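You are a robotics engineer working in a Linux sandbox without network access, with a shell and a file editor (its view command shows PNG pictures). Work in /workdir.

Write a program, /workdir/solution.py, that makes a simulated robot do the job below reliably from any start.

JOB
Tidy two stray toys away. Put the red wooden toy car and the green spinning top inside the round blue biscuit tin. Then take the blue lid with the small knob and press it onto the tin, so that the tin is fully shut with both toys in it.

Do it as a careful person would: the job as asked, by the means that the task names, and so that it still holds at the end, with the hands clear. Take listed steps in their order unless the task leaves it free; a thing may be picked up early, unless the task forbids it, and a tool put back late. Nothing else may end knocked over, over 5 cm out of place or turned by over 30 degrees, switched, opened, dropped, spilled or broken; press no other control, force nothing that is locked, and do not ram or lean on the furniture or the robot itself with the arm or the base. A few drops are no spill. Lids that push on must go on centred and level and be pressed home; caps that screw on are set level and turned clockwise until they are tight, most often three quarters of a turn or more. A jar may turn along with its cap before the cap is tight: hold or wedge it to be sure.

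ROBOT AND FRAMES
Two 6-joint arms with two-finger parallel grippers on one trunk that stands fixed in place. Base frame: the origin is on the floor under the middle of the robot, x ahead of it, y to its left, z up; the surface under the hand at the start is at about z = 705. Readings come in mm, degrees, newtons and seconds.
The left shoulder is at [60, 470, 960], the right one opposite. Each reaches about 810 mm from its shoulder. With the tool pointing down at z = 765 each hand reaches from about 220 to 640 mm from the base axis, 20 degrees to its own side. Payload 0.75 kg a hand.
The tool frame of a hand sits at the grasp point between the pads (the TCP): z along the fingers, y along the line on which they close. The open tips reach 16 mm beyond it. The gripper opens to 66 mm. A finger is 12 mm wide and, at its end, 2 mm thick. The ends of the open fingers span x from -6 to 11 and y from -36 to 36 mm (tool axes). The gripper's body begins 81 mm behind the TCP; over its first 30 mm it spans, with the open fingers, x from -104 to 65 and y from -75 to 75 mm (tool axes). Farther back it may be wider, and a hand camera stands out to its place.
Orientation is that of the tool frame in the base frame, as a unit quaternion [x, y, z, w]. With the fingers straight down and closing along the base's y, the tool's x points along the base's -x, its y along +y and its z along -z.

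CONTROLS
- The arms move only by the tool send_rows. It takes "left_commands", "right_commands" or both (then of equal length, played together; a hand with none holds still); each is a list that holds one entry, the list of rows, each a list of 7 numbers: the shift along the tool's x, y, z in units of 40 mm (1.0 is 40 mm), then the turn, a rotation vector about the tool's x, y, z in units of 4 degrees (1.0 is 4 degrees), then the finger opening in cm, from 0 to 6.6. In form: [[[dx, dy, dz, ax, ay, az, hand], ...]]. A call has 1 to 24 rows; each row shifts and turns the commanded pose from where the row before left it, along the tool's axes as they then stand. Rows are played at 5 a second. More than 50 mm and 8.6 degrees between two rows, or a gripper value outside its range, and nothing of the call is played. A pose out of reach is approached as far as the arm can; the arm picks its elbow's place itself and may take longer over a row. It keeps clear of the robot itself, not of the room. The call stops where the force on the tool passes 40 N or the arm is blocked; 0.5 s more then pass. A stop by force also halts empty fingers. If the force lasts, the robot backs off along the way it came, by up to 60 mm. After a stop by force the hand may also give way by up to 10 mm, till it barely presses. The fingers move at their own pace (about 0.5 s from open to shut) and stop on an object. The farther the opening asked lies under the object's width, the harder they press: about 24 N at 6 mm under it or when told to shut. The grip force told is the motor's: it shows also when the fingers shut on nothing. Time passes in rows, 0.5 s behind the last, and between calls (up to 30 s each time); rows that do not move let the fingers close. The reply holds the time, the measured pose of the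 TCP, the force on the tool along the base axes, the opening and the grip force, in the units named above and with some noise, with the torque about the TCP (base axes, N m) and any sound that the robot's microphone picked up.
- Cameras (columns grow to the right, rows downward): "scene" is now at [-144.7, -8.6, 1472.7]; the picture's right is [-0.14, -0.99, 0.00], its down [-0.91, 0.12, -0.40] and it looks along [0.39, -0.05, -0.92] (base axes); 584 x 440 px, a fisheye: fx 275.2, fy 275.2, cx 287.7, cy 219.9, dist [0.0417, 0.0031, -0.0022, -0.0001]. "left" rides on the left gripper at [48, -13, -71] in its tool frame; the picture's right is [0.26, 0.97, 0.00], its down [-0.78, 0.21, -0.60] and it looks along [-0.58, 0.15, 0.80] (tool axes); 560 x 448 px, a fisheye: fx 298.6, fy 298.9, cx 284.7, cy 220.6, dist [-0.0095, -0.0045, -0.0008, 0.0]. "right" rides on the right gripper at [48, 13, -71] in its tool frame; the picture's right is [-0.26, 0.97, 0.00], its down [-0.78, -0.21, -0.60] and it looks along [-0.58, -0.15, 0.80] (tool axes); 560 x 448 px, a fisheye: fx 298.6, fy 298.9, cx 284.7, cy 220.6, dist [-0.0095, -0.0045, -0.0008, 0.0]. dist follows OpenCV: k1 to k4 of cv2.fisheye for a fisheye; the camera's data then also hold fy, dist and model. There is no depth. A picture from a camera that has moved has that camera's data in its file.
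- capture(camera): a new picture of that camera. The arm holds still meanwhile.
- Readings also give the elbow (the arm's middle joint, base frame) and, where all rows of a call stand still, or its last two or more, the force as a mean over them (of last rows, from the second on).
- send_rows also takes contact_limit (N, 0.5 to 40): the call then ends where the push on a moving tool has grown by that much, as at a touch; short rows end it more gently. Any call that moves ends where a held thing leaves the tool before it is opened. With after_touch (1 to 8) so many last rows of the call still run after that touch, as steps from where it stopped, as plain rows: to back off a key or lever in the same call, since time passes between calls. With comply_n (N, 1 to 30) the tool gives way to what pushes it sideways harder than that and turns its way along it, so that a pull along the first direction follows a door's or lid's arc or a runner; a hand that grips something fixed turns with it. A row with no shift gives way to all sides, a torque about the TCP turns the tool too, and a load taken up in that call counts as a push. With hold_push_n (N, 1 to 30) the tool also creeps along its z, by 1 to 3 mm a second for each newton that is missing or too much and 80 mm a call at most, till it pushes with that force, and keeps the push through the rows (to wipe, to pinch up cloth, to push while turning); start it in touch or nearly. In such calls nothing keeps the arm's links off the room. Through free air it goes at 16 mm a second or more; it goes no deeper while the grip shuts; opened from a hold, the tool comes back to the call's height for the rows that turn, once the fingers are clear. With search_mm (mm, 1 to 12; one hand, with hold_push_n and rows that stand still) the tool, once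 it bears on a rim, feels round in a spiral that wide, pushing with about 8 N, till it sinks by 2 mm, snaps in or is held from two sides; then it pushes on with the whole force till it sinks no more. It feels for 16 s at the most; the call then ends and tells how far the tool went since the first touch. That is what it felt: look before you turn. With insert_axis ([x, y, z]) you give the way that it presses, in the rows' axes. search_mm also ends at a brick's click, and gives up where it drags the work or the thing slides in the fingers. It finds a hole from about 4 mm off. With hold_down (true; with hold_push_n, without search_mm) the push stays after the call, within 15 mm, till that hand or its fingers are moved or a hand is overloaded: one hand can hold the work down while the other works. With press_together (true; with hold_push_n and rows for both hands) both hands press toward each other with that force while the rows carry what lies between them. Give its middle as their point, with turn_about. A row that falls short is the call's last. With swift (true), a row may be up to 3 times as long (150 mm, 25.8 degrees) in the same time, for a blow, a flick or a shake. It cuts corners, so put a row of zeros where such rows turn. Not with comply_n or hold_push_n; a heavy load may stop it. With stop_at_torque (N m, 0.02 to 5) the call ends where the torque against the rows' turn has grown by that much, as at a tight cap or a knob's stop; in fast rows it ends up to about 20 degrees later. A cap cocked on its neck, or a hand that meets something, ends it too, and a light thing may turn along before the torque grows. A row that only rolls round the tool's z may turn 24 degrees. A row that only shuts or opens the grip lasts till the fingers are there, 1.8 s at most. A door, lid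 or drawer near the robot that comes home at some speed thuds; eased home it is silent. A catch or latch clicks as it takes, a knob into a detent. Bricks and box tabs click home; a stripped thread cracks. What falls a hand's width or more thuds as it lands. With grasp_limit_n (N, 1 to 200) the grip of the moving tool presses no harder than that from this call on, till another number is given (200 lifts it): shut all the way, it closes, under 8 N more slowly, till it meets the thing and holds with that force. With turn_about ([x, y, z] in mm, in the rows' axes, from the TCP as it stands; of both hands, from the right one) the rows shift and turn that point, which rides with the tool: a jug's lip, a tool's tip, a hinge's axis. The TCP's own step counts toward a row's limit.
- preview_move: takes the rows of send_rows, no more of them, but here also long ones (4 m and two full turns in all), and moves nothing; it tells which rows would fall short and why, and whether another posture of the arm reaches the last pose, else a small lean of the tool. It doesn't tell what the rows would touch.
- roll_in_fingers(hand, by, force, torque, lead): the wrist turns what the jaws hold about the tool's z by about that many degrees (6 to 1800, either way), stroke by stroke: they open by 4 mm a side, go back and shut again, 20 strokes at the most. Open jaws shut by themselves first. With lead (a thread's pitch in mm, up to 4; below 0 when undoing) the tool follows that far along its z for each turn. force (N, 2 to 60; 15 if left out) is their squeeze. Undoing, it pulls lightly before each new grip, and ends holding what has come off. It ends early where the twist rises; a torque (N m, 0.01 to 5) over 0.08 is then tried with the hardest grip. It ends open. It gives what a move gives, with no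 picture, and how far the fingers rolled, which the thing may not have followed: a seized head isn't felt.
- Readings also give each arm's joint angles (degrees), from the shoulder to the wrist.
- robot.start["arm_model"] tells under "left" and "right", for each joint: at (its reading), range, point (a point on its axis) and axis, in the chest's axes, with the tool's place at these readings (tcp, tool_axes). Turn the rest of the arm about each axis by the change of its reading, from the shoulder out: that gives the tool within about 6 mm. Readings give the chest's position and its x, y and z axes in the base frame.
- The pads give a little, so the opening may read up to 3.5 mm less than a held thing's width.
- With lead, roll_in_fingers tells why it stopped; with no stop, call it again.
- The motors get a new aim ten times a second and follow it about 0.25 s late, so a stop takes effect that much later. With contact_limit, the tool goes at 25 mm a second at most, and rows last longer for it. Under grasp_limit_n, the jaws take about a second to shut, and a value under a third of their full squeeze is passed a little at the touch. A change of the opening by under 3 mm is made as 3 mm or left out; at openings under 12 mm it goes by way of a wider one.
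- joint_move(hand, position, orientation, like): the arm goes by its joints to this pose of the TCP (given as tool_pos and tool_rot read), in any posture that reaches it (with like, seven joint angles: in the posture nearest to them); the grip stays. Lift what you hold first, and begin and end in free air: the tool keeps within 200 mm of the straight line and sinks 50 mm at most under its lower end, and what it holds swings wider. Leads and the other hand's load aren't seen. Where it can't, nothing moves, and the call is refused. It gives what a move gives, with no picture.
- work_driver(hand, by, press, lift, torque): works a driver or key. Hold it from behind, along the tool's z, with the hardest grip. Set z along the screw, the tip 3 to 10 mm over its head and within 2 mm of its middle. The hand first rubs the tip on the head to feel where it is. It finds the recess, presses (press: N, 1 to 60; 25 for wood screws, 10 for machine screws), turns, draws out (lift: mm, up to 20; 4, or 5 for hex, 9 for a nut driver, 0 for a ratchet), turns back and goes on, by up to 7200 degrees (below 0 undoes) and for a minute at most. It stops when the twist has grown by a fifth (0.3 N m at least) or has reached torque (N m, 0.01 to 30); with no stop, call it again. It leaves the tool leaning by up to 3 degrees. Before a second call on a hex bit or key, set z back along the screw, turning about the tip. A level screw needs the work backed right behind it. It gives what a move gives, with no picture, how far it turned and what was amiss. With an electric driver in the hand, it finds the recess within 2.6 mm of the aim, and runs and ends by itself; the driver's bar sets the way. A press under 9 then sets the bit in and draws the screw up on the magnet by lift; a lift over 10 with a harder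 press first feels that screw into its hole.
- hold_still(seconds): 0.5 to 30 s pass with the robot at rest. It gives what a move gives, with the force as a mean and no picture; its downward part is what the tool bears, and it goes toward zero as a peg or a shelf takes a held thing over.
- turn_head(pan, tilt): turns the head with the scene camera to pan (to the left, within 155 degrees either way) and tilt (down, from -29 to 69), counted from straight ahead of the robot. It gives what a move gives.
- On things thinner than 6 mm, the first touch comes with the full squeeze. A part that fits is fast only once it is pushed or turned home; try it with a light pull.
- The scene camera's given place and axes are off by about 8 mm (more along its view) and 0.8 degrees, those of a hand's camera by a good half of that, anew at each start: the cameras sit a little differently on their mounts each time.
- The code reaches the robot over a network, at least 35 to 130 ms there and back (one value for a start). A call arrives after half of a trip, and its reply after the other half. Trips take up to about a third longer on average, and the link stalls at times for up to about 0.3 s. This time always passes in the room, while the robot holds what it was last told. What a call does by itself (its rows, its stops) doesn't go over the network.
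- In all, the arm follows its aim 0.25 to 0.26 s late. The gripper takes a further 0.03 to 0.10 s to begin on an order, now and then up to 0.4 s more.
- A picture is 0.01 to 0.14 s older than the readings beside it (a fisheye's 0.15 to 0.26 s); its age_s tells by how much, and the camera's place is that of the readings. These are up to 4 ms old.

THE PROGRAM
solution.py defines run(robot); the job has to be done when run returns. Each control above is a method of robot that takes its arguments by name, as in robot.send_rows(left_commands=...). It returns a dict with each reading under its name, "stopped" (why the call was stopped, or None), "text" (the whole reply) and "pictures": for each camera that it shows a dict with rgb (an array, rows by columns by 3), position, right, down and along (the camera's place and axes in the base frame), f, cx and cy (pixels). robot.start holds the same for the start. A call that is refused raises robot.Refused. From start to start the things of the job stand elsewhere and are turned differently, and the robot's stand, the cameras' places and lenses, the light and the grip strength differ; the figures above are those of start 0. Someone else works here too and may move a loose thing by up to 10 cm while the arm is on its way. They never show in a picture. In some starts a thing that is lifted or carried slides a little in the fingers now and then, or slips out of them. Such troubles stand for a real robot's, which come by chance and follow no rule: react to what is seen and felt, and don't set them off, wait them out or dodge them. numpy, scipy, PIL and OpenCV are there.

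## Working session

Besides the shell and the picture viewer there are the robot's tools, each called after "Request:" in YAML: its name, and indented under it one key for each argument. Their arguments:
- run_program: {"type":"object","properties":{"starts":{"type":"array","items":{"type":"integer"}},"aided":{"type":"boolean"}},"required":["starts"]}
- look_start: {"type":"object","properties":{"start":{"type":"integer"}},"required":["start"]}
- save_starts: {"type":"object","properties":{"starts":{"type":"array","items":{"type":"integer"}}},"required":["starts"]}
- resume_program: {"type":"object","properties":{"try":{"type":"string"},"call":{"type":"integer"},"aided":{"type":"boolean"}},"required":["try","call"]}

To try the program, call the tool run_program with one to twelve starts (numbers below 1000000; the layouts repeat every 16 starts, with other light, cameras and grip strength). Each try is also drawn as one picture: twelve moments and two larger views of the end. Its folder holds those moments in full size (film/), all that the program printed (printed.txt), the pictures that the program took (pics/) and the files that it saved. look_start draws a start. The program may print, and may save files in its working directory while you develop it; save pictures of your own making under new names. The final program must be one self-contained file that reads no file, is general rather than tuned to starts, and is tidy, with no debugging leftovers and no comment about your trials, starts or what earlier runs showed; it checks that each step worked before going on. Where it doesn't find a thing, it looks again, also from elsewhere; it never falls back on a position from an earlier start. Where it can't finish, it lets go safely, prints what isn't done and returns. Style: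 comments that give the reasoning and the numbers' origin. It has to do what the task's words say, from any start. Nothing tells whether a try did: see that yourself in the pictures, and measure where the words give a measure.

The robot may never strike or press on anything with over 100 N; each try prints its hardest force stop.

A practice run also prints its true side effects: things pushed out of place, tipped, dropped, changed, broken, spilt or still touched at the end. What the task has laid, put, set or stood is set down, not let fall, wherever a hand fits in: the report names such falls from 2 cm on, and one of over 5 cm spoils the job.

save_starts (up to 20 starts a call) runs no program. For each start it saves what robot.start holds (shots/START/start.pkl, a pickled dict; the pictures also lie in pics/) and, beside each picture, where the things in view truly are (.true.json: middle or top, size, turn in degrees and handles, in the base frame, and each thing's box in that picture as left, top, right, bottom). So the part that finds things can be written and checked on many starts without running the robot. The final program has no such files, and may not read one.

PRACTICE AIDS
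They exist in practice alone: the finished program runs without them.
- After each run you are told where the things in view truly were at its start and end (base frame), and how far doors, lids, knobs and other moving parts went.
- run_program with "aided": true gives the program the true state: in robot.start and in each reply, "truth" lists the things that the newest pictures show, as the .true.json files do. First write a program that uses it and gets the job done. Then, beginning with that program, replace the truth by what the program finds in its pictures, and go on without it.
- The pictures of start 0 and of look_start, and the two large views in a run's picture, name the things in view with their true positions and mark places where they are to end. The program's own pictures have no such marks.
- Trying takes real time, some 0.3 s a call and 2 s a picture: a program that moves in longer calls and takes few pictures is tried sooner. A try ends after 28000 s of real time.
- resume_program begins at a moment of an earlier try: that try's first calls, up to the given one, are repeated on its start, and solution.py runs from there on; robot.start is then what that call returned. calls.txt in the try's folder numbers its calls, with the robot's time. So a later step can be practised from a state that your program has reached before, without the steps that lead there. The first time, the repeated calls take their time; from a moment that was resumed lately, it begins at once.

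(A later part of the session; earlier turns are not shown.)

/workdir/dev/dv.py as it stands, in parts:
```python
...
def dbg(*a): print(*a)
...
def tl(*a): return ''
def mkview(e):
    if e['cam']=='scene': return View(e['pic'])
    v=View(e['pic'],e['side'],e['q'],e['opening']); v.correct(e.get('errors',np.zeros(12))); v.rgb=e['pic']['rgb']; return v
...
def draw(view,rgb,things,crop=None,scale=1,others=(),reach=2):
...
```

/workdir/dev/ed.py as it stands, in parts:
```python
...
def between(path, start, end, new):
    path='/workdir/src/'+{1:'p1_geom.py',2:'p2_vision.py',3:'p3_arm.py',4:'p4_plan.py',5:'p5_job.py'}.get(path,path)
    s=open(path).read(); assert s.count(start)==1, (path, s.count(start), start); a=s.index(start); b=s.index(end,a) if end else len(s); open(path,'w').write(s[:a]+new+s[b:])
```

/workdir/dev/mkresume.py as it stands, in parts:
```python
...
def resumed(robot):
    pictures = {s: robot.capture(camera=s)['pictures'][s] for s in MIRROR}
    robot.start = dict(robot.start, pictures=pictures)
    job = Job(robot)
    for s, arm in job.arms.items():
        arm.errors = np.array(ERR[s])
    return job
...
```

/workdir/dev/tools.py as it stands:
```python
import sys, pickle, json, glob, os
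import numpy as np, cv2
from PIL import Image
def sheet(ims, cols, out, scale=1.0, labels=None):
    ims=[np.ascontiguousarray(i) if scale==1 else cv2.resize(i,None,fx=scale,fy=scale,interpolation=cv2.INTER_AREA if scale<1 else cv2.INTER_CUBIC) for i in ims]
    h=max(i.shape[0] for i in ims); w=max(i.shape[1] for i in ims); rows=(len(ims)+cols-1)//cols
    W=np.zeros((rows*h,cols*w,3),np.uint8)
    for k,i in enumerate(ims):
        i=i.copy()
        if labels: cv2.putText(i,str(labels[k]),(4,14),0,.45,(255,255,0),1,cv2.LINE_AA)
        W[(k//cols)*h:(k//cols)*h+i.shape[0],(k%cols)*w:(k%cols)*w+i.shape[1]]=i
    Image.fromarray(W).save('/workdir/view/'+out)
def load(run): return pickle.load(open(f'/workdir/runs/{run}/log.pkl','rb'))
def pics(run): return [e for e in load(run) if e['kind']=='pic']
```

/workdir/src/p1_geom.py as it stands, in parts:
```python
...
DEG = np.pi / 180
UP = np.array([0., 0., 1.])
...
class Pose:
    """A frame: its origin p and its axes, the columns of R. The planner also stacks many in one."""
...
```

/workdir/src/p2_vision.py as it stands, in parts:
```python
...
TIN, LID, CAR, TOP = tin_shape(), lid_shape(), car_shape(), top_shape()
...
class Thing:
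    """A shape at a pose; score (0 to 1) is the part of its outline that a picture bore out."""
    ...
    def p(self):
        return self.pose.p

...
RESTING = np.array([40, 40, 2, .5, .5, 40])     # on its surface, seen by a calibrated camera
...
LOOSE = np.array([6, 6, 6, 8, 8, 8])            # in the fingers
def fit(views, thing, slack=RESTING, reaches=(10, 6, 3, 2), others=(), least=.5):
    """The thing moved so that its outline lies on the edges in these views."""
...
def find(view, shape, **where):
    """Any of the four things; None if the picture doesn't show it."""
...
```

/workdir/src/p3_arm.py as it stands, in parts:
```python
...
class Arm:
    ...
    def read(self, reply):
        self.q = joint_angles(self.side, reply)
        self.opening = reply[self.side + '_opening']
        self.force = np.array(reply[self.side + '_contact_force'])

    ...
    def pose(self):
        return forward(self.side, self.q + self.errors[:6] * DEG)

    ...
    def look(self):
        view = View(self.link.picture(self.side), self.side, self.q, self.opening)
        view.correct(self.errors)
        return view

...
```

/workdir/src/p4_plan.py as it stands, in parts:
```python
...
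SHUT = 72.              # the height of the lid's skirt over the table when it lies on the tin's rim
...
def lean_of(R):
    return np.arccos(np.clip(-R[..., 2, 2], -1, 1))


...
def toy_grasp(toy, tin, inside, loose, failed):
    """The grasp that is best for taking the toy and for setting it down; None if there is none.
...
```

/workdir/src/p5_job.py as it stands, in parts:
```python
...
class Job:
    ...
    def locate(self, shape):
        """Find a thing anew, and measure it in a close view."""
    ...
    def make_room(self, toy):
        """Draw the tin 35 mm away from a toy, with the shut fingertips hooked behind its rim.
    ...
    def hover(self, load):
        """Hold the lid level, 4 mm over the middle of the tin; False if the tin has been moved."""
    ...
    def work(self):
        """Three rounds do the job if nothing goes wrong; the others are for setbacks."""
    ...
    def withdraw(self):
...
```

```bash
cd /workdir && python3 dev/t_sum.py 018; cut -c1-230 runs/018_start113/dbg.txt
```

```text
018/110 cal .42 loc 7 .89 last .84 held .51 24 watch .81 1 in .84 l37/1 l48/2 r19/2 hov ['0 0'] low 1 F34 again 0
018/111 cal .55 loc 6 .88 last .84 held .53 6 watch .66 1 in .87 l38/1 r48/1 r19/1 hov ['0 0'] low 1 F32 again 0
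018/113 cal .38 loc 15 .78 last .89 held .61 4 watch .72 2 in .72 l37/2 l37/3 l38/3 l37/1 r49/3 r49/2 r19/1 r20/1 hov ['-1 -1', '-1 0'] low 2 F34 again 4
018/115 cal .70 loc 9 .85 last .81 held .60 3 watch .75 1 in .92 l38/2 r49/3 r19/1 hov ['1 -1'] low 1 F34 again 1
018/118 cal .44 loc 6 .85 last .89 held .57 3 watch .72 1 in .86 r37/2 r49/1 r19/1 hov ['0 1'] low 1 F30 again 0
018/120 cal .77 loc 10 .91 last .74 held .62 5 watch .81 1 in .85 l38/1 l38/1 l48/1 r20/3 hov ['2 -1'] low 2 F30 again 2
[6] scene the tin (([332.1, -86.6, 762.7]), (0.89)) err [2.1 -6.6]
[6] scene the lid (([405.8, -311.5, 724.]), (1.0)) err [ 5.8 -11.5]
[6] scene the red car (([452.7, 78.3, 740.5]), (0.95)) err [14.7 -5.7]
[6] scene the green top None
[30] calibration [0.38, 0.38, 0.35]
[30] survey 18 err [0.4 5.4] err [4.8 5.9]
[34] locate the tin [330.4 -74.6 746.9] (([330.2, -74.3, 746.5]), (1.0)) err [0.2 5.7]
[38] locate the red car [452.7 78.3 740.5] (([435.4, 90.8, 739.]), (0.98)) err [-2.6 6.8]
[41] last look 0 (([0.8, -0.4, -1.9]), 0, (0.95))
[45] gripped left 37.4 [-1.3 0.3 -1.2] lean 0 bend 55
[47] !! stopped in row 6 (left hand): the held thing left the tool; the commanded pose is now the measured one 
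Trying again: stopped in row 6 (left hand): the held thing left the tool; the commanded pose is now the measured one.
[55] locate the tin [330.2 -74.3 746.5] (([330.3, -74.7, 746.3]), (1.0)) err [0.3 5.3]
[59] locate the red car [435.3 92.1 739.2] (([427.5, 92. , 739.5]), (0.97)) err [-2.5 7.]
[63] last look 0 (([1. , -0.8, -2.]), 0, (0.91))
[71] gripped left 37.4 [0.9 -1.6 2.1] lean 0 bend 58
[73] !! stopped in row 6 (left hand): the held thing left the tool; the commanded pose is now the measured one 
Trying again: stopped in row 6 (left hand): the held thing left the tool; the commanded pose is now the measured one.
[81] locate the tin [330.3 -74.7 746.3] (([330.2, -74.7, 746.9]), (0.96)) err [0.2 5.3]
[87] locate the red car [425.8 95.8 739.2] (([397.1, 64. , 739.2]), (0.96)) err [-2.9 7.]
[90] last look 19 (([0.9, -0.7, -1.]), 0, (0.97))
[97] gripped left 37.7 [2.2 -1.4 2.2] lean 16 bend 38
[99] !! stopped in row 5 (left hand): the held thing left the tool; the commanded pose is now the measured one 
Trying again: stopped in row 5 (left hand): the held thing left the tool; the commanded pose is now the measured one.
[106] locate the tin [330.2 -74.7 746.9] (([330.2, -74.6, 746.7]), (0.96)) err [0.2 5.4]
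[110] locate the red car [398.6 64.3 739.2] (([411.5, 66.7, 738.7]), (0.97)) err [-2.5 6.7]
[113] last look 5 (([0.9, -0.2, -0.6]), 1, (0.9))
[119] gripped left 37.4 [0.7 -0.7 0.4] lean 4 bend 53
[123] held [-0.7 -0.8 0.1] [1.1 2.4 0.7] 0.71 37.4
[123] place 5 (5, ([-26.8, 11.9, 6.]), 'bend', 39)
[127] watch [1.6 -0.2 1.3] 0.99 err [1.8 5.]
[128] held [-0. -0.3 -0.1] [-0.1 -0.2 -0.2] 0.7 37.4
[130] watch [1.7 -0.1 1.3] 0.82 err [1.8 5.2]
[131] held [-0.2 -0.9 -1.3] [-2.1 0.2 -0.7] 0.66 37.4
[134] down [-0.1 -1. 3.1] [-2.5 4.8 7.4]
[142] locate the tin [330.2 -74.6 746.7] (([330.2, -74.9, 746.9]), (1.0)) err [0.2 5.1]
[142] in tin the red car [-21.3 14.4 25.] (([-24.1, 9.7, 38.7]), (0.91))
[149] locate the green top [340. 0. 705.] (([483.5, -68.9, 724.2]), (0.88)) err [0.5 8.1]
[152] last look 2 (([-0.5, 0.1, 2.]), 0, (0.93))
[156] gripped right 48.8 [2.1 2.2 1.1] lean 7 bend 43
[157] !! stopped in row 4 (right hand): the held thing left the tool; the commanded pose is now the measured one 
Trying again: stopped in row 4 (right hand): the held thing left the tool; the commanded pose is now the measured one.
[164] locate the tin [330.2 -74.9 746.9] (([330.2, -75.1, 746.6]), (0.98)) err [0.2 4.9]
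[164] in tin the red car [-20.8 14.6 25.] (([-24.4, 9.5, 39.]), (0.93))
[166] locate the green top [487.8 -65.6 699.3] (([504.3, -48.3, 732.2]), (0.78)) err [-3.7 6.7]
[169] last look 5 (([1.4, 0.4, 0.6]), 1, (0.89))
[173] gripped right 48.8 [1. 1.4 1.] lean 11 bend 34
[177] held [-0. 2.2 -3.1] [-1. -1.8 -0.8] 0.8 48.8
[177] place 3 (5, ([32.5, -22.4, 26.]), 'bend', 80)
[182] watch [0.1 0.8 2.6] 0.76 err [0.5 5.9]
[183] held [-0.8 -1.3 -0.7] [-0.8 -1. -0.3] 0.72 48.8
[186] watch [-0.1 0.7 2.8] 0.72 err [0.2 5.9]
[187] held [0.3 -0.2 2.3] [-2.7 -2. 0.3] 0.61 48.8
[187] slid 5
[190] down [0.2 1. 2.7] [-9.8 -8.6 6.9]
[198] locate the tin [330.2 -75.1 746.6] (([330.3, -74.8, 746.9]), (0.97)) err [0.3 5.2]
[198] in tin the red car [-20.9 14.4 25.] (([-24.7, 9.2, 39.5]), (0.91))
[198] in tin the green top [40.5 -26.9 25.] (([38. , -27.2, 28.1]), (0.72))
[200] locate the lid [404.8 -294.1 711.5] (([404.8, -294. , 711.5]), (1.0)) err [4.8 6.]
[203] last look 0 (([0. , 0.8, 0.7]), 0, (0.95))
[207] gripped right 18.6 [-0.3 0.4 0.1] lean 1 bend 100
[211] held [-0.6 0.6 1.9] [-0.6 0.8 -0.] 0.71 18.6
[216] held [-0.4 -0.1 -0.8] [-0.4 -0. -0.] 0.77 18.6
[216] watch [0.2 -0.1 1.2] 0.98 err [0.6 5.4]
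[222] held [0. -0.6 -0.2] [-0.2 -0. -0.] 0.74 18.6
[222] watch [-0.1 -0.1 1.2] 0.98 err [0.4 5.4]
[222] offset [2.5 -0.2 95.2] kin [1.5 0.2 98.] TRUE [2. -1. 72.] tilt 2
[226] hover [-0.5 -0. 85.5] TRUE [-1. -1. 63.] tilt 1
[229] held [0.7 -0.6 0.1] [0.8 1. -0.] 0.64 18.6
[229] low [-0.1 0.6 73.4] [1.3 -0.] [-1.9 -0.7 5.4] TRUE [0. 0. 48.] tilt 1
[230] press [0.1 0.5 73.3] [2.9 3.4 -2.] False
[231] press [0.2 0.7 73.4] [3. 3.1 -0.6] False
[232] press [0.5 1.2 73.2] [5.8 7.6 0.6] False
[233] press [0.8 1.8 73.1] [3.3 3.5 1.3] False
[234] press [1.2 2.6 73.1] [2.6 3. 2.2] False
[235] !!  snap
[235] press [1.6 3.2 73.1] [-0.7 -0.1 7.7] True
[236] press [1.7 3.2 72.9] [-4.6 -3.5 9.2] True
[237] press [1.9 3.4 73.] [-5. -4.3 13.4] True
[238] press [2.1 3.5 73.] [2.3 3.4 16.9] True
[239] press [2.3 3.6 73.] [1.6 2.6 18.6] True
[240] press [2.4 3.9 73.] [-3.6 -4.1 21.4] True
[244] end [1.4 -1.4 75.5] [2. -2.7] 0.63 True TRUE [1. 0. 47.] tilt 0
[248] locate the lid [330.6 -74.2 784.9] (([331.2, -74.9, 784.5]), (1.0)) err [0.2 5.1]
[251] last look 0 (([-0.3, 0.5, 0.2]), 0, (0.95))
[256] gripped right 20.2 [0.1 0.3 0.8] lean 0 bend 74
[257] !!  pop
[260] held [-0.1 0.1 0.3] [0.2 -0.4 0.] 0.96 20.2
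[268] held [-0.2 0.7 -0.7] [-1.3 0.4 0.] 0.79 20.2
[268] watch [0.1 0.2 1.8] 0.99 err [0.6 5.7]
[272] held [0.2 -0.2 -0.4] [-0.2 0.1 -0.] 0.75 20.2
[272] watch [0.3 -0. 0.9] 0.98 err [0.8 5.4]
[272] offset [2. -1.2 95.] kin [1. -0.3 98.1] TRUE [1. -2. 73.] tilt 2
[280] hover [-0.4 0.9 84.9] TRUE [-1. 0. 63.] tilt 1
[283] held [1.5 -1.9 0.5] [-2.5 -0.7 0.] 0.63 20.2
[283] low [0.7 1.2 75.9] [-0.6 3.] [-2.3 -4.5 7.] TRUE [0. 1. 50.] tilt 3
[284] press [-0.1 1.3 74.9] [3.9 7.4 -4.5] False
[285] press [-0. 1.4 75.] [-1.4 -0.4 -1.8] False
[286] press [0.2 1.7 75.1] [3.2 3.8 -0.6] False
[287] press [0.9 2.7 75.3] [5.1 7.7 1.3] False
[288] press [1.9 2.9 74.8] [5.1 7.2 1.9] False
[289] press [2. 3.2 74.6] [3.6 3.7 2.3] False
[290] press [2.1 3.4 74.4] [1.1 1.7 2.9] False
[291] press [3.1 5. 74.4] [2.6 4.4 4.3] False
[292] press [3.2 4.8 73.1] [-1. -1.1 5.8] False
[293] press [3.5 5.3 71.1] [1.1 1.4 6.7] False
[294] press [3.8 5.6 71.] [-3.5 -4.8 8.3] False
[295] !!  snap
[295] press [3.8 6. 70.] [-1.9 -2.2 9.9] True
[296] press [3.9 6.1 70.] [-1.9 -2.4 14.4] True
[297] press [4. 6.1 70.] [-2.3 -2.7 17.4] True
[298] press [4. 6.2 70.] [-3.2 -3.7 18.] True
[299] press [4.1 6.3 69.9] [-4.7 -7. 21.] True
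[303] end [0.9 -0.2 71.7] [1. -0.5] 0.76 True TRUE [0. 0. 46.] tilt 0
```

View /workdir/runs/018_start113/film.png

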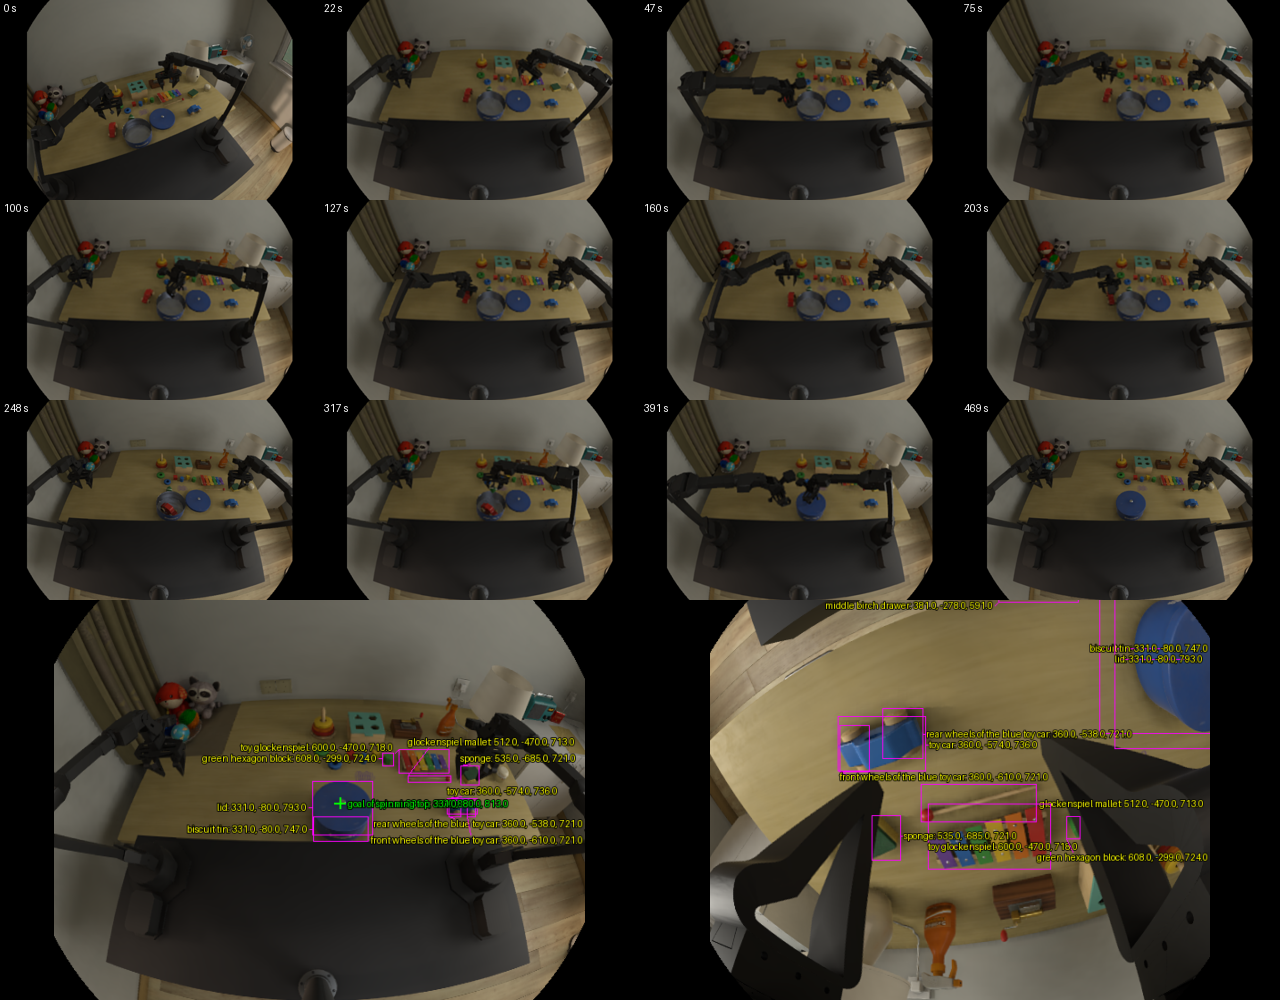

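```bash
cd /workdir && cat dev/wrap.py; cat dev/dv.py | head -80; sed -n 40,50p runs/018_start113/calls.txt | cut -c1-200
```

```text
# ================= DEV ONLY: logging wrapper
import pickle as _pickle, traceback as _tb, time as _time
np.set_printoptions(suppress=True, linewidth=170, precision=1)
LOG = []
STATE = dict(truth={}, calls=0, clock=0)
class _Robot:
    def __init__(s, r): s._r = r; s.start = r.start; s.Refused = r.Refused; s._note(r.start)
    def _note(s, r):
        for t in r.get('truth') or []:
            if not (t['name'] == 'toy car' and t['centre'][1] < -450): STATE['truth'][t['name']] = t
        STATE['clock'] = r.get('clock', STATE['clock'])
    def __getattr__(s, name):
        f = getattr(s._r, name)
        def call(**kw):
            r = f(**kw); STATE['calls'] += 1; s._note(r); STATE['last'] = r
            if name == 'capture' and kw['camera'] == 'scene':
                LOG.append(dict(kind='pic', cam='scene', side=None, pic=r['pictures']['scene'], truth=r.get('truth'), call=STATE['calls']))
            if name != 'capture':
                LOG.append(dict(kind='call', name=name, kw=kw, r={k: v for k, v in r.items() if k != 'pictures'}, call=STATE['calls']))
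            if r.get('stopped') or r.get('heard'): print(f'[{STATE["calls"]}] !!', r.get('stopped') or '', r.get('heard') or '')
            return r
        return call
_look = Arm.look
def _logged_look(self):
    v = _look(self); r = STATE['last']
    LOG.append(dict(kind='pic', cam=self.side, side=self.side, pic=r['pictures'][self.side], q=self.q, opening=self.opening,
                    errors=self.errors.copy(), truth=r.get('truth'), call=STATE['calls']))
    return v
Arm.look = _logged_look
def dbg(*a): print(f'[{STATE["calls"]}]', ' '.join(' '.join(map(str, a)).replace('array', '').replace('np.float64', '').replace('[ ', '[').replace(' ]', ']').split()))
def tl(*a):
    T = STATE['truth']
    if not T: return ''
    a, b = T['lid'], T['biscuit tin']; return f"TRUE {np.subtract(a['centre'], b['centre'])} tilt {a['tilt']}"
def te(thing):
    T = STATE['truth']
    if not T or not thing: return ''
    t = T.get({id(CAR): 'toy car', id(TOP): 'spinning top', id(LID): 'lid', id(TIN): 'biscuit tin'}[id(thing.shape)])
    return t and f"err {(thing.middle - t['centre'])[:2]}"
def true_thing(shape):
    t = STATE['truth'][{id(CAR): 'toy car', id(TOP): 'spinning top', id(LID): 'lid', id(TIN): 'biscuit tin'}[id(shape)]]
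    return Thing(shape, Pose([*t['centre'][:2], TABLE], rot_z(t['yaw'] * DEG)) @ shape.rests[0])
_run = run
def run(robot):
    import io, contextlib
    out = io.StringIO()
    try:
        with contextlib.redirect_stdout(out):
            try: _run(_Robot(robot))
            except Exception: print(_tb.format_exc())
    finally:
        _pickle.dump(LOG, open('log.pkl', 'wb')); open('dbg.txt', 'w').write(out.getvalue())
        print('\n'.join(l[:110] for l in out.getvalue().split('\n') if not l.startswith('[') or '!!' in l or '] end' in l))
# dev helpers on top of the real source
import sys; sys.path.insert(0,'/workdir/dev')
from tools import *
for _f in sorted(glob.glob('/workdir/src/p*.py')): exec(compile(open(_f).read(),_f,'exec'))
def dbg(*a): print(*a)
def te(t): return ''
def tl(*a): return ''
def mkview(e):
    if e['cam']=='scene': return View(e['pic'])
    v=View(e['pic'],e['side'],e['q'],e['opening']); v.correct(e.get('errors',np.zeros(12))); v.rgb=e['pic']['rgb']; return v
def startviews(s):
    d=pickle.load(open(f'/workdir/shots/{s}/start.pkl','rb')); V={'scene':View(d['pictures']['scene'])}
    for side in MIRROR:
        V[side]=View(d['pictures'][side],side,joint_angles(side,d),d[side+'_opening'])
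    for k in V: V[k].rgb=d['pictures'][k]['rgb']
    T=[t for c in V for t in json.load(open(f'/workdir/shots/{s}/pics/000_{c}.true.json'))['things']]
    return V,T
def tr(T,name): return [t for t in T if t['name']==name and not (name=='toy car' and t['centre'][1]<-450)][0]
def truething(T,name):
    t=tr(T,name); sh={'toy car':CAR,'spinning top':TOP,'lid':LID,'biscuit tin':TIN}[name]
    return Thing(sh,Pose([*t['centre'][:2],TABLE],rot_z(t['yaw']*DEG))@sh.rests[0])
def draw(view,rgb,things,crop=None,scale=1,others=(),reach=2):
    im=cv2.resize(rgb,None,fx=scale,fy=scale,interpolation=cv2.INTER_CUBIC) if scale!=1 else rgb.copy()
    for t in things:
        e=t.shape.outline(t.pose.to_local(view.camera.p)); X=t.pose.to_world(e[:,:3])
        if t is not view.fingers: X=X[view.visible(X+.7*unit(e[:,12:]@t.pose.R.T),[t,*others])]
        for u in (view.pixels(X)+.5)*scale-.5: cv2.circle(im,(int(round(u[0])),int(round(u[1]))),1 if scale>1 else 0,(255,0,255),-1)
        for u in (find_edges(view,t,reach,others)[1]+.5)*scale-.5: cv2.circle(im,(int(round(u[0])),int(round(u[1]))),1 if scale>1 else 0,(0,255,255),-1)
    if crop is not None:
        c=((view.pixels(crop[0])+.5)*scale).astype(int); h=int(crop[1]*scale); im=np.pad(im,((h,h),(h,h),(0,0))); c=np.clip(c,0,[im.shape[1]-2*h,im.shape[0]-2*h]); im=im[c[1]:c[1]+2*h,c[0]:c[0]+2*h]
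    return im

np.set_printoptions(suppress=True,linewidth=170,precision=1)
def calviews(runs=('007_start9','007_start12','003_start2','003_start8','005_start10')):
    """(name, view, errors, truth list) for calibrated runs"""
    Z=pickle.load(open('/workdir/dev/Z.pkl','rb'))
    for run in runs:
        P=pics(run); T=[t for e in P for t in e['truth']]
        for k,e in enumerate(P):
            if not e['side'] or e['cam']=='scene': continue
            z=Z[run,e['side']] if (run,e['side']) in Z else pickle.load(open(f'/workdir/dev/cal_{run}.pkl','rb'))[e['side']]
            v=mkview(e); v.correct(z); yield f'{run[9:]}{e["side"][0]}{k}',v,z,T
40 76.3 s send_rows
41 76.4 s capture
42 78.1 s send_rows
43 79.7 s send_rows
44 81.3 s send_rows
45 82.9 s send_rows
46 84.3 s send_rows
47 86.4 s send_rows
48 88.1 s send_rows
49 89.7 s send_rows
50 91.1 s send_rows
```

```bash
cd /workdir && cat > /tmp/t1.py <<'E'
import sys; sys.path.insert(0,'/workdir/dev')
from dv import *
L=pickle.load(open('/workdir/runs/018_start113/log.pkl','rb'))
for e in L:
    if e['kind']=='call' and e['call'] in (45,46,47,48,71,72,73,97,98,99,119,120,121,122,156,157):
        r=e['r']; s='left' if 'left_commands' in e['kw'] else 'right'
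        print(e['call'],len(e['kw'][s+'_commands'][0]),r[s+'_tool_pos'],r[s+'_opening'],r[s+'_grip_force'],r[s+'_contact_force'],r.get('heard'))
P=[e for e in L if e['kind']=='pic' and e['call'] in (243,244)]
V=[mkview(e) for e in P]
tin=Thing(TIN,Pose((330.3,-74.8,705)))
ims=[]
for vs in (V,V[:1],V[1:]):
    lid=fit(vs,Thing(LID,Pose(tin.p+SHUT*UP)),LOOSE); print(lid.p-tin.p,lid.pose.R[:2,2]/DEG,lid.score)
lid=fit(V,Thing(LID,Pose(tin.p+SHUT*UP)),LOOSE)
for v in V: ims.append(draw(v,v.rgb,[lid],scale=1))
from PIL import Image
Image.fromarray(np.hstack(ims)).save('/workdir/view/a.png')
E
python3 /tmp/t1.py
```

```text
45 5 [440.6, 79.3, 742.8] 37.4 23.4 [-8.8, 8.3, -0.8] None
46 4 [438.8, 80.8, 754.7] 37.4 23.7 [9.8, -11.0, -11.0] None
47 6 [437.4, 81.7, 839.0] 0.0 16.1 [-2.6, 2.1, -0.9] None
48 5 [438.4, 80.7, 839.6] 0.0 16.8 [2.9, -1.8, -6.5] None
71 5 [430.2, 79.5, 746.5] 37.4 23.5 [-3.6, 4.6, -0.1] None
72 4 [427.7, 81.8, 760.4] 37.4 24.3 [9.3, -9.5, -10.2] None
73 6 [426.0, 83.5, 841.4] 0.0 18.5 [-4.0, 3.4, -1.3] None
97 5 [408.9, 49.9, 758.5] 37.7 24.2 [-3.1, 4.1, -0.4] None
98 4 [408.4, 51.0, 773.3] 37.7 24.2 [23.4, -22.8, -8.8] None
99 5 [407.1, 52.2, 842.3] 0.0 18.8 [-16.5, 15.7, -2.6] None
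119 5 [413.8, 55.2, 746.1] 37.4 24.0 [11.1, -11.5, -0.4] None
120 4 [411.8, 57.4, 759.8] 37.4 23.9 [7.7, -8.0, -11.4] None
121 6 [408.1, 58.3, 838.4] 37.4 23.9 [-2.6, 3.3, -10.1] None
122 4 [407.9, 58.6, 883.1] 37.4 24.4 [-3.9, 4.4, -8.9] None
156 5 [488.7, -81.8, 735.0] 48.8 24.1 [10.1, 9.8, -0.8] None
157 4 [492.6, -79.5, 769.3] 0.0 19.1 [-0.8, -1.5, -0.7] None
[ 1.6 -1.4 75.4] [ 2.  -2.7] 0.630901287553648
[ 0.9  1.1 76. ] [0.3 0.6] 1.0
[ 1.2 -0.2 71.2] [0.9 0.5] 0.6580645161290323
```

View /workdir/view/a.png

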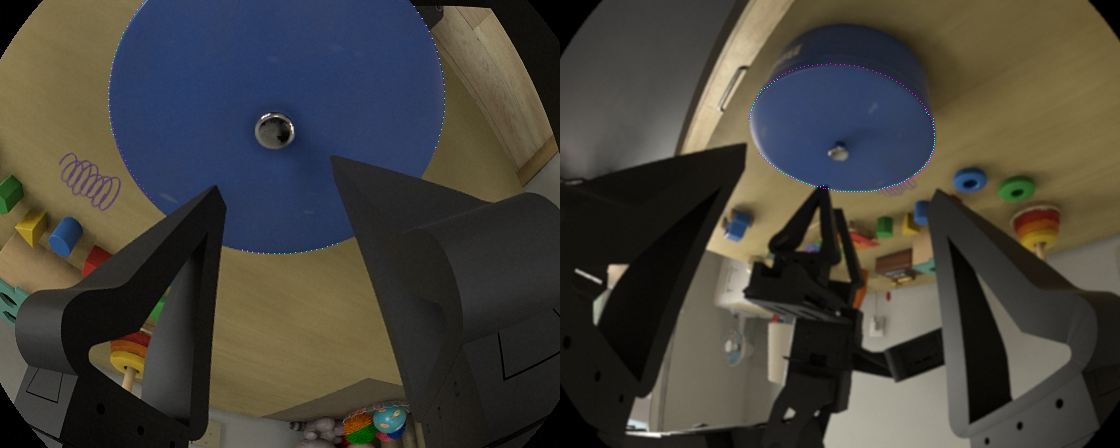

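```bash
cd /workdir && cat > dev/t_end.py <<'E'
import sys,re; sys.path.insert(0,'/workdir/dev')
from dv import *
for pre in sys.argv[1:]:
  for d in sorted(glob.glob(f'/workdir/runs/{pre}_*')):
    if not os.path.exists(d+'/dbg.txt'): continue
    txt=open(d+'/dbg.txt').read(); L=pickle.load(open(d+'/log.pkl','rb'))
    m=re.findall(r'locate the tin \[[^\]]*\] \(\(\[([^\]]*)\]',txt)
    if not m: continue
    tin=np.array([*[float(x) for x in m[-1].split(',')][:2],705])
    for c,rest in re.findall(r'\[(\d+)\] end (.*)',txt):
        V=[mkview(e) for e in L if e['kind']=='pic' and e['call'] in (int(c)-1,int(c))]
        out=[]
        for v in V:
            lid=fit([v],Thing(LID,Pose(tin+SHUT*UP)),LOOSE); out.append(f'{lid.p-tin} t{lean_of(-lid.pose.R)/DEG:.1f} {lid.score:.2f}')
        print(d[-12:],*out,'|',rest[rest.find('TRUE'):])
E
python3 dev/t_end.py 014 015 016 018
```

```text
s/014_start0 [ 0.9  0.2 72.4] t0.4 0.94 [-0.7  1.4 72. ] t1.1 0.72 | TRUE [1. 0. 47.] tilt 0
s/014_start3 [ 0.5  0.8 71.8] t0.7 1.00 [-0.7  1.8 70. ] t1.1 0.69 | TRUE [0. 0. 46.] tilt 0
s/014_start5 [ 1.1  1.  73.4] t0.7 0.90 [ 0.9  0.5 71.8] t0.9 0.63 | TRUE [0. 1. 47.] tilt 0
s/015_start0 [ 0.4  0.3 71.3] t0.5 0.95 [-0.7  1.2 70.6] t1.1 0.74 | TRUE [0. 0. 46.] tilt 0
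s/015_start2 [ 1.5  0.3 74. ] t0.8 0.89 [-0.2  1.4 71.2] t2.2 0.66 | TRUE [0. 0. 47.] tilt 0
s/015_start4 [ 1.1  1.8 72.2] t1.2 0.89 [ 1.4  0.4 70.1] t1.1 0.69 | TRUE [0. 0. 46.] tilt 0
s/015_start5 [ 0.7  1.  72. ] t1.0 0.89 [-0.1  1.  70.3] t1.1 0.65 | TRUE [0. 0. 46.] tilt 0
s/015_start7 [ 0.8  0.  72.5] t0.4 1.00 [ 0.4  0.1 71.8] t0.5 0.71 | TRUE [0. 0. 47.] tilt 0
s/015_start8 [ 0.5  1.3 70.6] t0.5 0.96 [ 0.1  0.3 70.5] t0.6 0.72 | TRUE [1. 1. 45.] tilt 0
016_start105 [-0.9 -0.5 71.2] t0.8 0.91 [-0.3 -3.2 70.2] t0.3 0.67 | TRUE [0. 0. 46.] tilt 0
016_start106 [-0.3  0.2 70.9] t0.6 0.93 [-1.2  0.  70.4] t1.3 0.69 | TRUE [0. 0. 46.] tilt 0
016_start107 [ 1.3  0.  72.5] t0.4 1.00 [ 1.8  0.9 71.4] t0.5 0.66 | TRUE [0. -1. 47.] tilt 0
016_start108 [ 0.2 -0.6 71. ] t0.4 0.94 [-2.3 -1.1 71. ] t0.6 0.69 | TRUE [0. 0. 46.] tilt 0
016_start109 [ 0.6  0.7 71.1] t0.7 0.94 [-0.4  1.4 69.7] t1.5 0.68 | TRUE [0. 0. 46.] tilt 0
016_start111 [ 0.9  1.  72. ] t0.6 1.00 [ 0.3 -1.1 69.7] t0.2 0.65 | TRUE [0. 0. 46.] tilt 0
016_start118 [ 0.3  0.9 71.6] t0.6 0.94 [ 0.8  0.7 69.9] t0.6 0.64 | TRUE [0. 0. 46.] tilt 0
018_start110 [ 0.6  0.6 72. ] t0.6 0.99 [-0.6  0.9 69.5] t1.1 0.68 | TRUE [0. 0. 46.] tilt 0
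018_start111 [ 0.7  0.6 72.2] t0.3 1.00 [ 0.2 -0.7 71. ] t0.4 0.65 | TRUE [0. 0. 47.] tilt 0
018_start113 [ 0.9  1.1 76. ] t0.6 1.00 [ 1.2 -0.2 71.2] t1.0 0.66 | TRUE [1. 0. 47.] tilt 0
018_start113 [ 0.7  0.6 71.8] t0.6 0.99 [ 0.9  0.8 69.9] t1.3 0.66 | TRUE [0. 0. 46.] tilt 0
018_start115 [ 1.5  0.3 72.9] t0.7 0.85 [ 1.2  0.9 70.6] t1.0 0.65 | TRUE [0. 0. 47.] tilt 0
018_start118 [ 0.7 -0.2 73.2] t0.8 0.93 [-0.   0.4 70.6] t1.5 0.66 | TRUE [1. 0. 47.] tilt 0
018_start120 [-0.3 -0.7 71.2] t0.4 0.97 [-1.5 -0.2 69.9] t0.9 0.66 | TRUE [0. 0. 45.] tilt 0
```

```bash
cd /workdir && cat dev/mkresume.py dev/exp10.py build.sh dev/ed.py; cut -c1-200 runs/016_start110/dbg.txt
```

```text
# usage: python dev/mkresume.py RUN CALL  -> dev/res.py with the calibration of that run (prepend to an experiment)
import sys; sys.path.insert(0,'/workdir/dev')
from dv import *
run,call=sys.argv[1],int(sys.argv[2])
E={}
for e in pics(run):
    if e['side'] and e['call']<=call: E[e['side']]=e['errors']
print('ERR =',{k:np.round(v,4).tolist() for k,v in E.items()})
print('''
def resumed(robot):
    pictures = {s: robot.capture(camera=s)['pictures'][s] for s in MIRROR}
    robot.start = dict(robot.start, pictures=pictures)
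    job = Job(robot)
    for s, arm in job.arms.items():
        arm.errors = np.array(ERR[s])
    return job
''')
ERR = {'right': [-1.4384, -0.4219, 0.7354, 2.1087, 0.8356, 1.6302, 0.5733, -2.1267, -9.1317, -0.1879, 0.5094, -0.5972], 'left': [0.008, -0.298, 0.6486, 1.8844, -2.4671, 2.1051, -3.5759, -2.0193, -3.2401, 0.065, 0.1849, -0.2481]}

def resumed(robot):
    pictures = {s: robot.capture(camera=s)['pictures'][s] for s in MIRROR}
    robot.start = dict(robot.start, pictures=pictures)
    job = Job(robot)
    for s, arm in job.arms.items():
        arm.errors = np.array(ERR[s])
    return job

def run(robot):
    job = resumed(robot); job.slack = RESTING
    arm, watcher = job.arms['right'], job.arms['left']
    arm.grip = 0; arm.anchor(); watcher.anchor()
    lid = Thing(LID, Pose(arm.pose.p - KNOB_GRIP * UP))
    job.load = load = Load(arm, lid, KNOB_WIDTH)
    load.measure([arm.look(), watcher.look()]); load.measure([arm.look(), watcher.look()])
    job.known[TIN] = fit([watcher.look()], Thing(TIN, Pose((*load.thing.p[:2], TABLE))), others=[load.thing])
    for size, angle in [(3, 50), (4, 230), (6, 50), (4, 140), (4, -40), (6, 230), (4, 10), (4, 190), (4, 95), (4, -85)]:
        tin = job.known[TIN]
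        tool = lid_over('right', load.held, tin, TIN_HEIGHT + 14)
        arm.line(tool, 4); arm.settle(tool, 2, 3)
        views = [arm.look(), watcher.look()]; load.measure(views)
        seen = job.known[TIN] = fit(views[1:], tin, others=[load.thing]); seen.pose.p[2] = TABLE
        offset = fit(views[1:], load.thing, LOOSE).p - seen.p
        middle = load.thing.p - offset + size * heading(angle * DEG)
        dbg('TRY', size, angle, 'offset', offset, tl(), 'tin', STATE['truth']['biscuit tin']['centre'])
        for height in (10, 7, 4, 4, 4, 4, 4):
            if height > 4 or flat_distance(load.thing.p, middle) > .6:
                arm.nudge(load.held.p, (*middle[:2], TABLE + TIN_HEIGHT + height))
        watcher.look(); dbg('hover', load.thing.p - middle, tl())
        try: job.seat(load, watcher)
        except Setback as e: print('FAIL', e)
        arm.line(arm.pose.moved(25 * UP), 4, free=False)
        job.link.latched = False
#!/bin/bash
# ./build.sh            final build
# ./build.sh dev [exp]  with logging wrapper (and an experiment's run())
cd /workdir
if [ "$1" = dev ]; then cat src/p*.py > solution.py; else cat src/p*.py | grep -v "# DEV$" > solution.py; fi
if [ "$1" = dev ]; then [ -n "$2" ] && cat dev/$2.py >> solution.py; cat dev/wrap.py >> solution.py; fi
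python -m py_compile solution.py && wc -l solution.py
def sub(path, old, new):
    path='/workdir/src/'+{1:'p1_geom.py',2:'p2_vision.py',3:'p3_arm.py',4:'p4_plan.py',5:'p5_job.py'}.get(path,path)
    s=open(path).read(); assert s.count(old)==1, (path, s.count(old), old); open(path,'w').write(s.replace(old,new))
def between(path, start, end, new):
    path='/workdir/src/'+{1:'p1_geom.py',2:'p2_vision.py',3:'p3_arm.py',4:'p4_plan.py',5:'p5_job.py'}.get(path,path)
    s=open(path).read(); assert s.count(start)==1, (path, s.count(start), start); a=s.index(start); b=s.index(end,a) if end else len(s); open(path,'w').write(s[:a]+new+s[b:])
[6] scene the tin (([323.9, -77.5, 754.6]), (0.92)) err [-6.1 2.5]
[6] scene the lid (([397.7, -300.3, 716.]), (1.0)) err [-2.3 -0.3]
[6] scene the red car (([344.3, 107.3, 730.2]), (0.92)) err [1.3 4.3]
[6] scene the green top None
[30] calibration [0.9, 0.94, 0.96]
[30] survey 18 err [3.1 0.1] err [2.2 -1.1]
[34] locate the tin [333.1 -79.9 746.9] (([333.6, -79.7, 746.1]), (1.0)) err [3.6 0.3]
[38] locate the red car [344.3 107.3 730.2] (([344.1, 104.1, 739.7]), (0.95)) err [1.1 1.1]
[41] last look 1 (([77.6, -69.9, -2.1]), 4, (0.97))
Trying again: the red car is not where it was.
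[49] locate the tin [333.6 -79.7 746.1] (([333.7, -80.4, 746.1]), (1.0)) err [3.7 -0.4]
[53] locate the red car [422.1 34.2 737.6] (([422.3, 35.8, 738.9]), (0.96)) err [2.3 0.8]
Not done: the red car is not in the tin, the green top is not in the tin, the tin is not shut (no hand can take the red car to the tin).
```

```bash
cd /workdir && python3 - <<'E'
import sys; sys.path.insert(0,'dev')
from ed import *
between(5,"        lid = fit([arm.look(), watcher.look()], Thing(LID, Pose(self.known[TIN].p + SHUT","    def hover(",
'''        # Each camera by itself shows a shut lid within 4 mm of its height and 2.2 degrees of level.
        shut = Thing(LID, Pose(self.known[TIN].p + SHUT * UP))
        seen = [fit([hand.look()], shut, LOOSE) for hand in (arm, watcher)]
        dbg('end', [(lid.p - shut.p, round(lean_of(-lid.pose.R) / DEG, 1), round(lid.score, 2)) for lid in seen], self.link.latched, tl())  # DEV
        return self.link.latched and all(lid.score > .4 and lid.p[2] < shut.p[2] + 6
                                         and lean_of(-lid.pose.R) < 3.5 * DEG for lid in seen)

''')
E
python3 dev/mkresume.py 016_start110 53 > dev/exp11.py; cat >> dev/exp11.py <<'E'
def run(robot):
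    job = resumed(robot); job.slack = RESTING
    job.locate(TIN); job.locate(LID)
    toy = job.locate(CAR)
    dbg('plan', (lambda g: g and (g.side, g.cost))(toy_grasp(toy, job.known[TIN], [], np.zeros((0, 3)), [])))
    job.make_room(toy)
    job.work(); job.withdraw()
E
./build.sh dev exp11
```

```text
1694 solution.py
```

Request:
resume_program:
  try: "016_start110"
  call: 53
  aided: true

```text
start 110: the program ran to its end; ended at 340 s after 171 calls; force stops 0; side effects: none; picture: runs/019_start110/film.png
truly, at the start (base frame, mm): toy car middle [343.0, 103.0, 736.0], turned 127.0 degrees; biscuit tin middle [330.0, -80.0, 747.0], turned -90.0 degrees; spinning top middle [518.0, 11.0, 728.0], turned 2.0 degrees; rear wheels of the red toy car middle [365.0, 74.0, 721.0], turned to 0.0 degrees (shut 0.0, open 360.0); front wheels of the red toy car middle [321.0, 132.0, 721.0], turned to 0.0 degrees (shut 0.0, open 360.0); blue stacking ring middle [585.0, -70.0, 714.0], turned -90.0 degrees; lid middle [400.0, -300.0, 722.0], turned -90.0 degrees; left birch drawer middle [381.0, 144.0, 591.0], slid to 0.0 (shut 0.0, open 304.0); green stacking ring middle [665.0, -15.0, 714.0], turned -90.0 degrees
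truly, at the end (base frame, mm): biscuit tin middle [309.0, -104.0, 747.0], turned -88.0 degrees; rear wheels of the blue toy car middle [360.0, -538.0, 721.0], turned to 0.0 degrees (shut 0.0, open 360.0); toy car middle [360.0, -574.0, 736.0], turned -90.0 degrees; front wheels of the blue toy car middle [360.0, -610.0, 721.0], turned to 0.0 degrees (shut 0.0, open 360.0); glockenspiel mallet middle [512.0, -470.0, 713.0], turned -90.0 degrees; lid middle [309.0, -104.0, 793.0], turned -60.0 degrees; toy glockenspiel middle [600.0, -470.0, 718.0], turned -90.0 degrees; green hexagon block middle [608.0, -299.0, 724.0], turned -39.0 degrees; sponge middle [535.0, -685.0, 721.0]; middle birch drawer middle [381.0, -278.0, 591.0], slid to 0.0 (shut 0.0, open 304.0)
truly, parts that move: rear wheels of the red toy car turns from 0 (shut) to 360 (open) degrees: 0 at the start, -360.4 to 0 on the way, -355.8 at the end; front wheels of the red toy car turns from 0 (shut) to 360 (open) degrees: 0 at the start, -363.9 to 0 on the way, -363.2 at the end; left birch drawer slides from 0 (shut) to 304 (open) mm: 0 at the start, 0 to 0 on the way, 0 at the end; rear wheels of the blue toy car turns from 0 (shut) to 360 (open) degrees: 0 at the start, 0 to 0 on the way, 0 at the end; front wheels of the blue toy car turns from 0 (shut) to 360 (open) degrees: 0 at the start, 0 to 0 on the way, 0 at the end; middle birch drawer slides from 0 (shut) to 304 (open) mm: 0 at the start, 0 to 0 on the way, 0 at the end; shape sorter lid turns from 0 (shut) to 115 (open) degrees: -0 at the start, -0 to -0 on the way, -0 at the end
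[160] !!  snap
[167] end [(([0.5, 0.7, -0.1]), (0.6), (1.0)), (([0.3, 0.3, -1.7]), (1.2), (0.69))] True TRUE [0. 0. 46.] tilt
```

```bash
cd /workdir && cut -c1-200 runs/019_start110/dbg.txt | head -30
```

```text
[11] locate the tin [323.6 -77.7 754.7] (([333.6, -80.5, 746.2]), (1.0)) err [3.6 -0.5]
[18] locate the lid [397.7 -300.2 716.4] (([402.6, -301.4, 711.6]), (1.0)) err [2.6 -1.4]
[25] locate the red car [419.8 37. 736.8] (([422.6, 36.5, 738.6]), (0.97)) err [2.6 1.5]
[25] plan None
[36] locate the tin [333.6 -80.5 746.2] (([312.4, -104.4, 746.6]), (0.8)) err [3.4 -0.4]
[40] locate the red car [422.6 36.5 738.6] (([422.6, 35.9, 739.2]), (0.97)) err [2.6 0.9]
[43] last look 2 (([-0.3, 0.3, -1.1]), 0, (0.95))
[48] gripped left 37.4 [0.3 -0.3 1.1] lean 16 bend 62
[52] held [-2.8 1.7 2.1] [2.2 1.9 1.3] 0.85 37.4
[52] place 7 (20, ([-27.2, -10.9, 4.9]), 'bend', 40)
[57] watch [0.1 0.7 1.9] 0.86 err [3.5 0.1]
[58] held [-0.2 -1.4 0.2] [-0.1 1.9 -0.1] 0.62 37.4
[60] watch [-0. 0.6 2.1] 0.69 err [3.4 0.1]
[61] held [1.4 -0.9 -0.4] [1.6 0.7 1.9] 0.57 37.4
[61] slid 10
[64] down [-0.8 -1.8 2.6] [-9.2 19.2 6.3]
[72] locate the tin [312.4 -104.4 746.6] (([312.4, -104.4, 746.1]), (0.85)) err [3.4 -0.4]
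[72] in tin the red car [-19. -11.8 25.] (([-22.2, -12.2, 37.1]), (0.93))
[77] locate the green top [340. 0. 705.] None
[83] locate the green top [520. 0. 705.] (([520.8, 12.5, 723.5]), (0.9)) err [2.8 1.5]
[88] last look 7 (([-5. , -2.3, 0.]), 0, (0.92))
[93] gripped right 47.6 [2. 0.3 1.1] lean 44 bend 45
[97] held [2.7 -0.3 -0.8] [0.4 1.6 0.9] 0.7 47.6
[97] place 5 (10, ([39.4, 13. , 44.]), 'bend', 83)
[101] watch [-0.8 -0.6 3.4] 0.78 err [2.8 -0.7]
[102] held [-0.7 -0.6 -1.2] [-5.2 4.4 -2.] 0.62 47.6
[102] slid 6
[104] watch [-0.8 -0.5 3.5] 0.72 err [2.7 -0.6]
[105] held [1.2 0.4 -2.1] [3.9 -2.3 -0.4] 0.68 47.6
[105] slid 5
```

View /workdir/runs/019_start110/film.png

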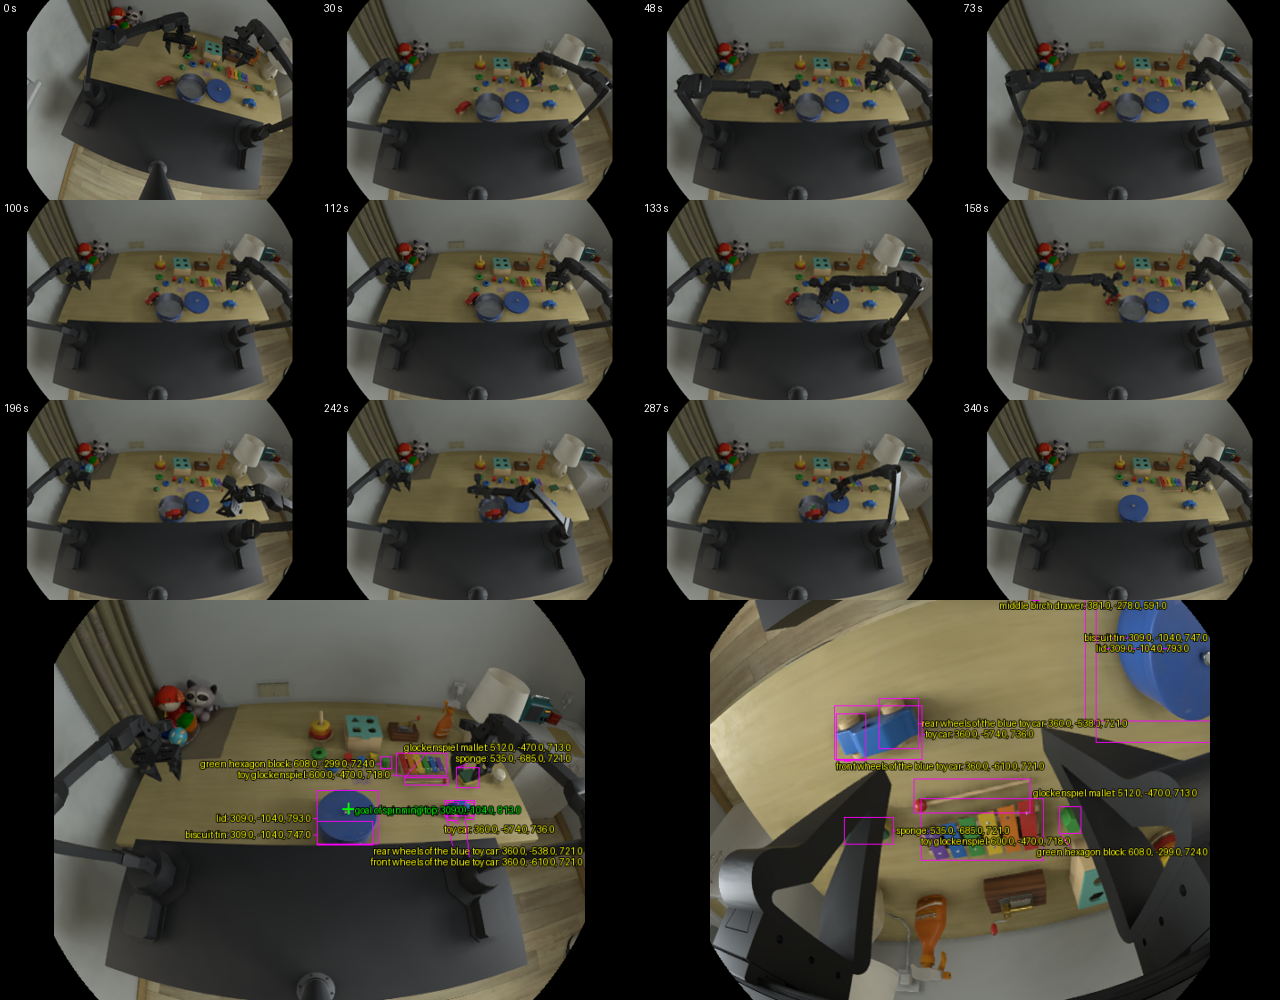

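```bash
cd /workdir && ./build.sh dev
```

```text
1677 solution.py
```

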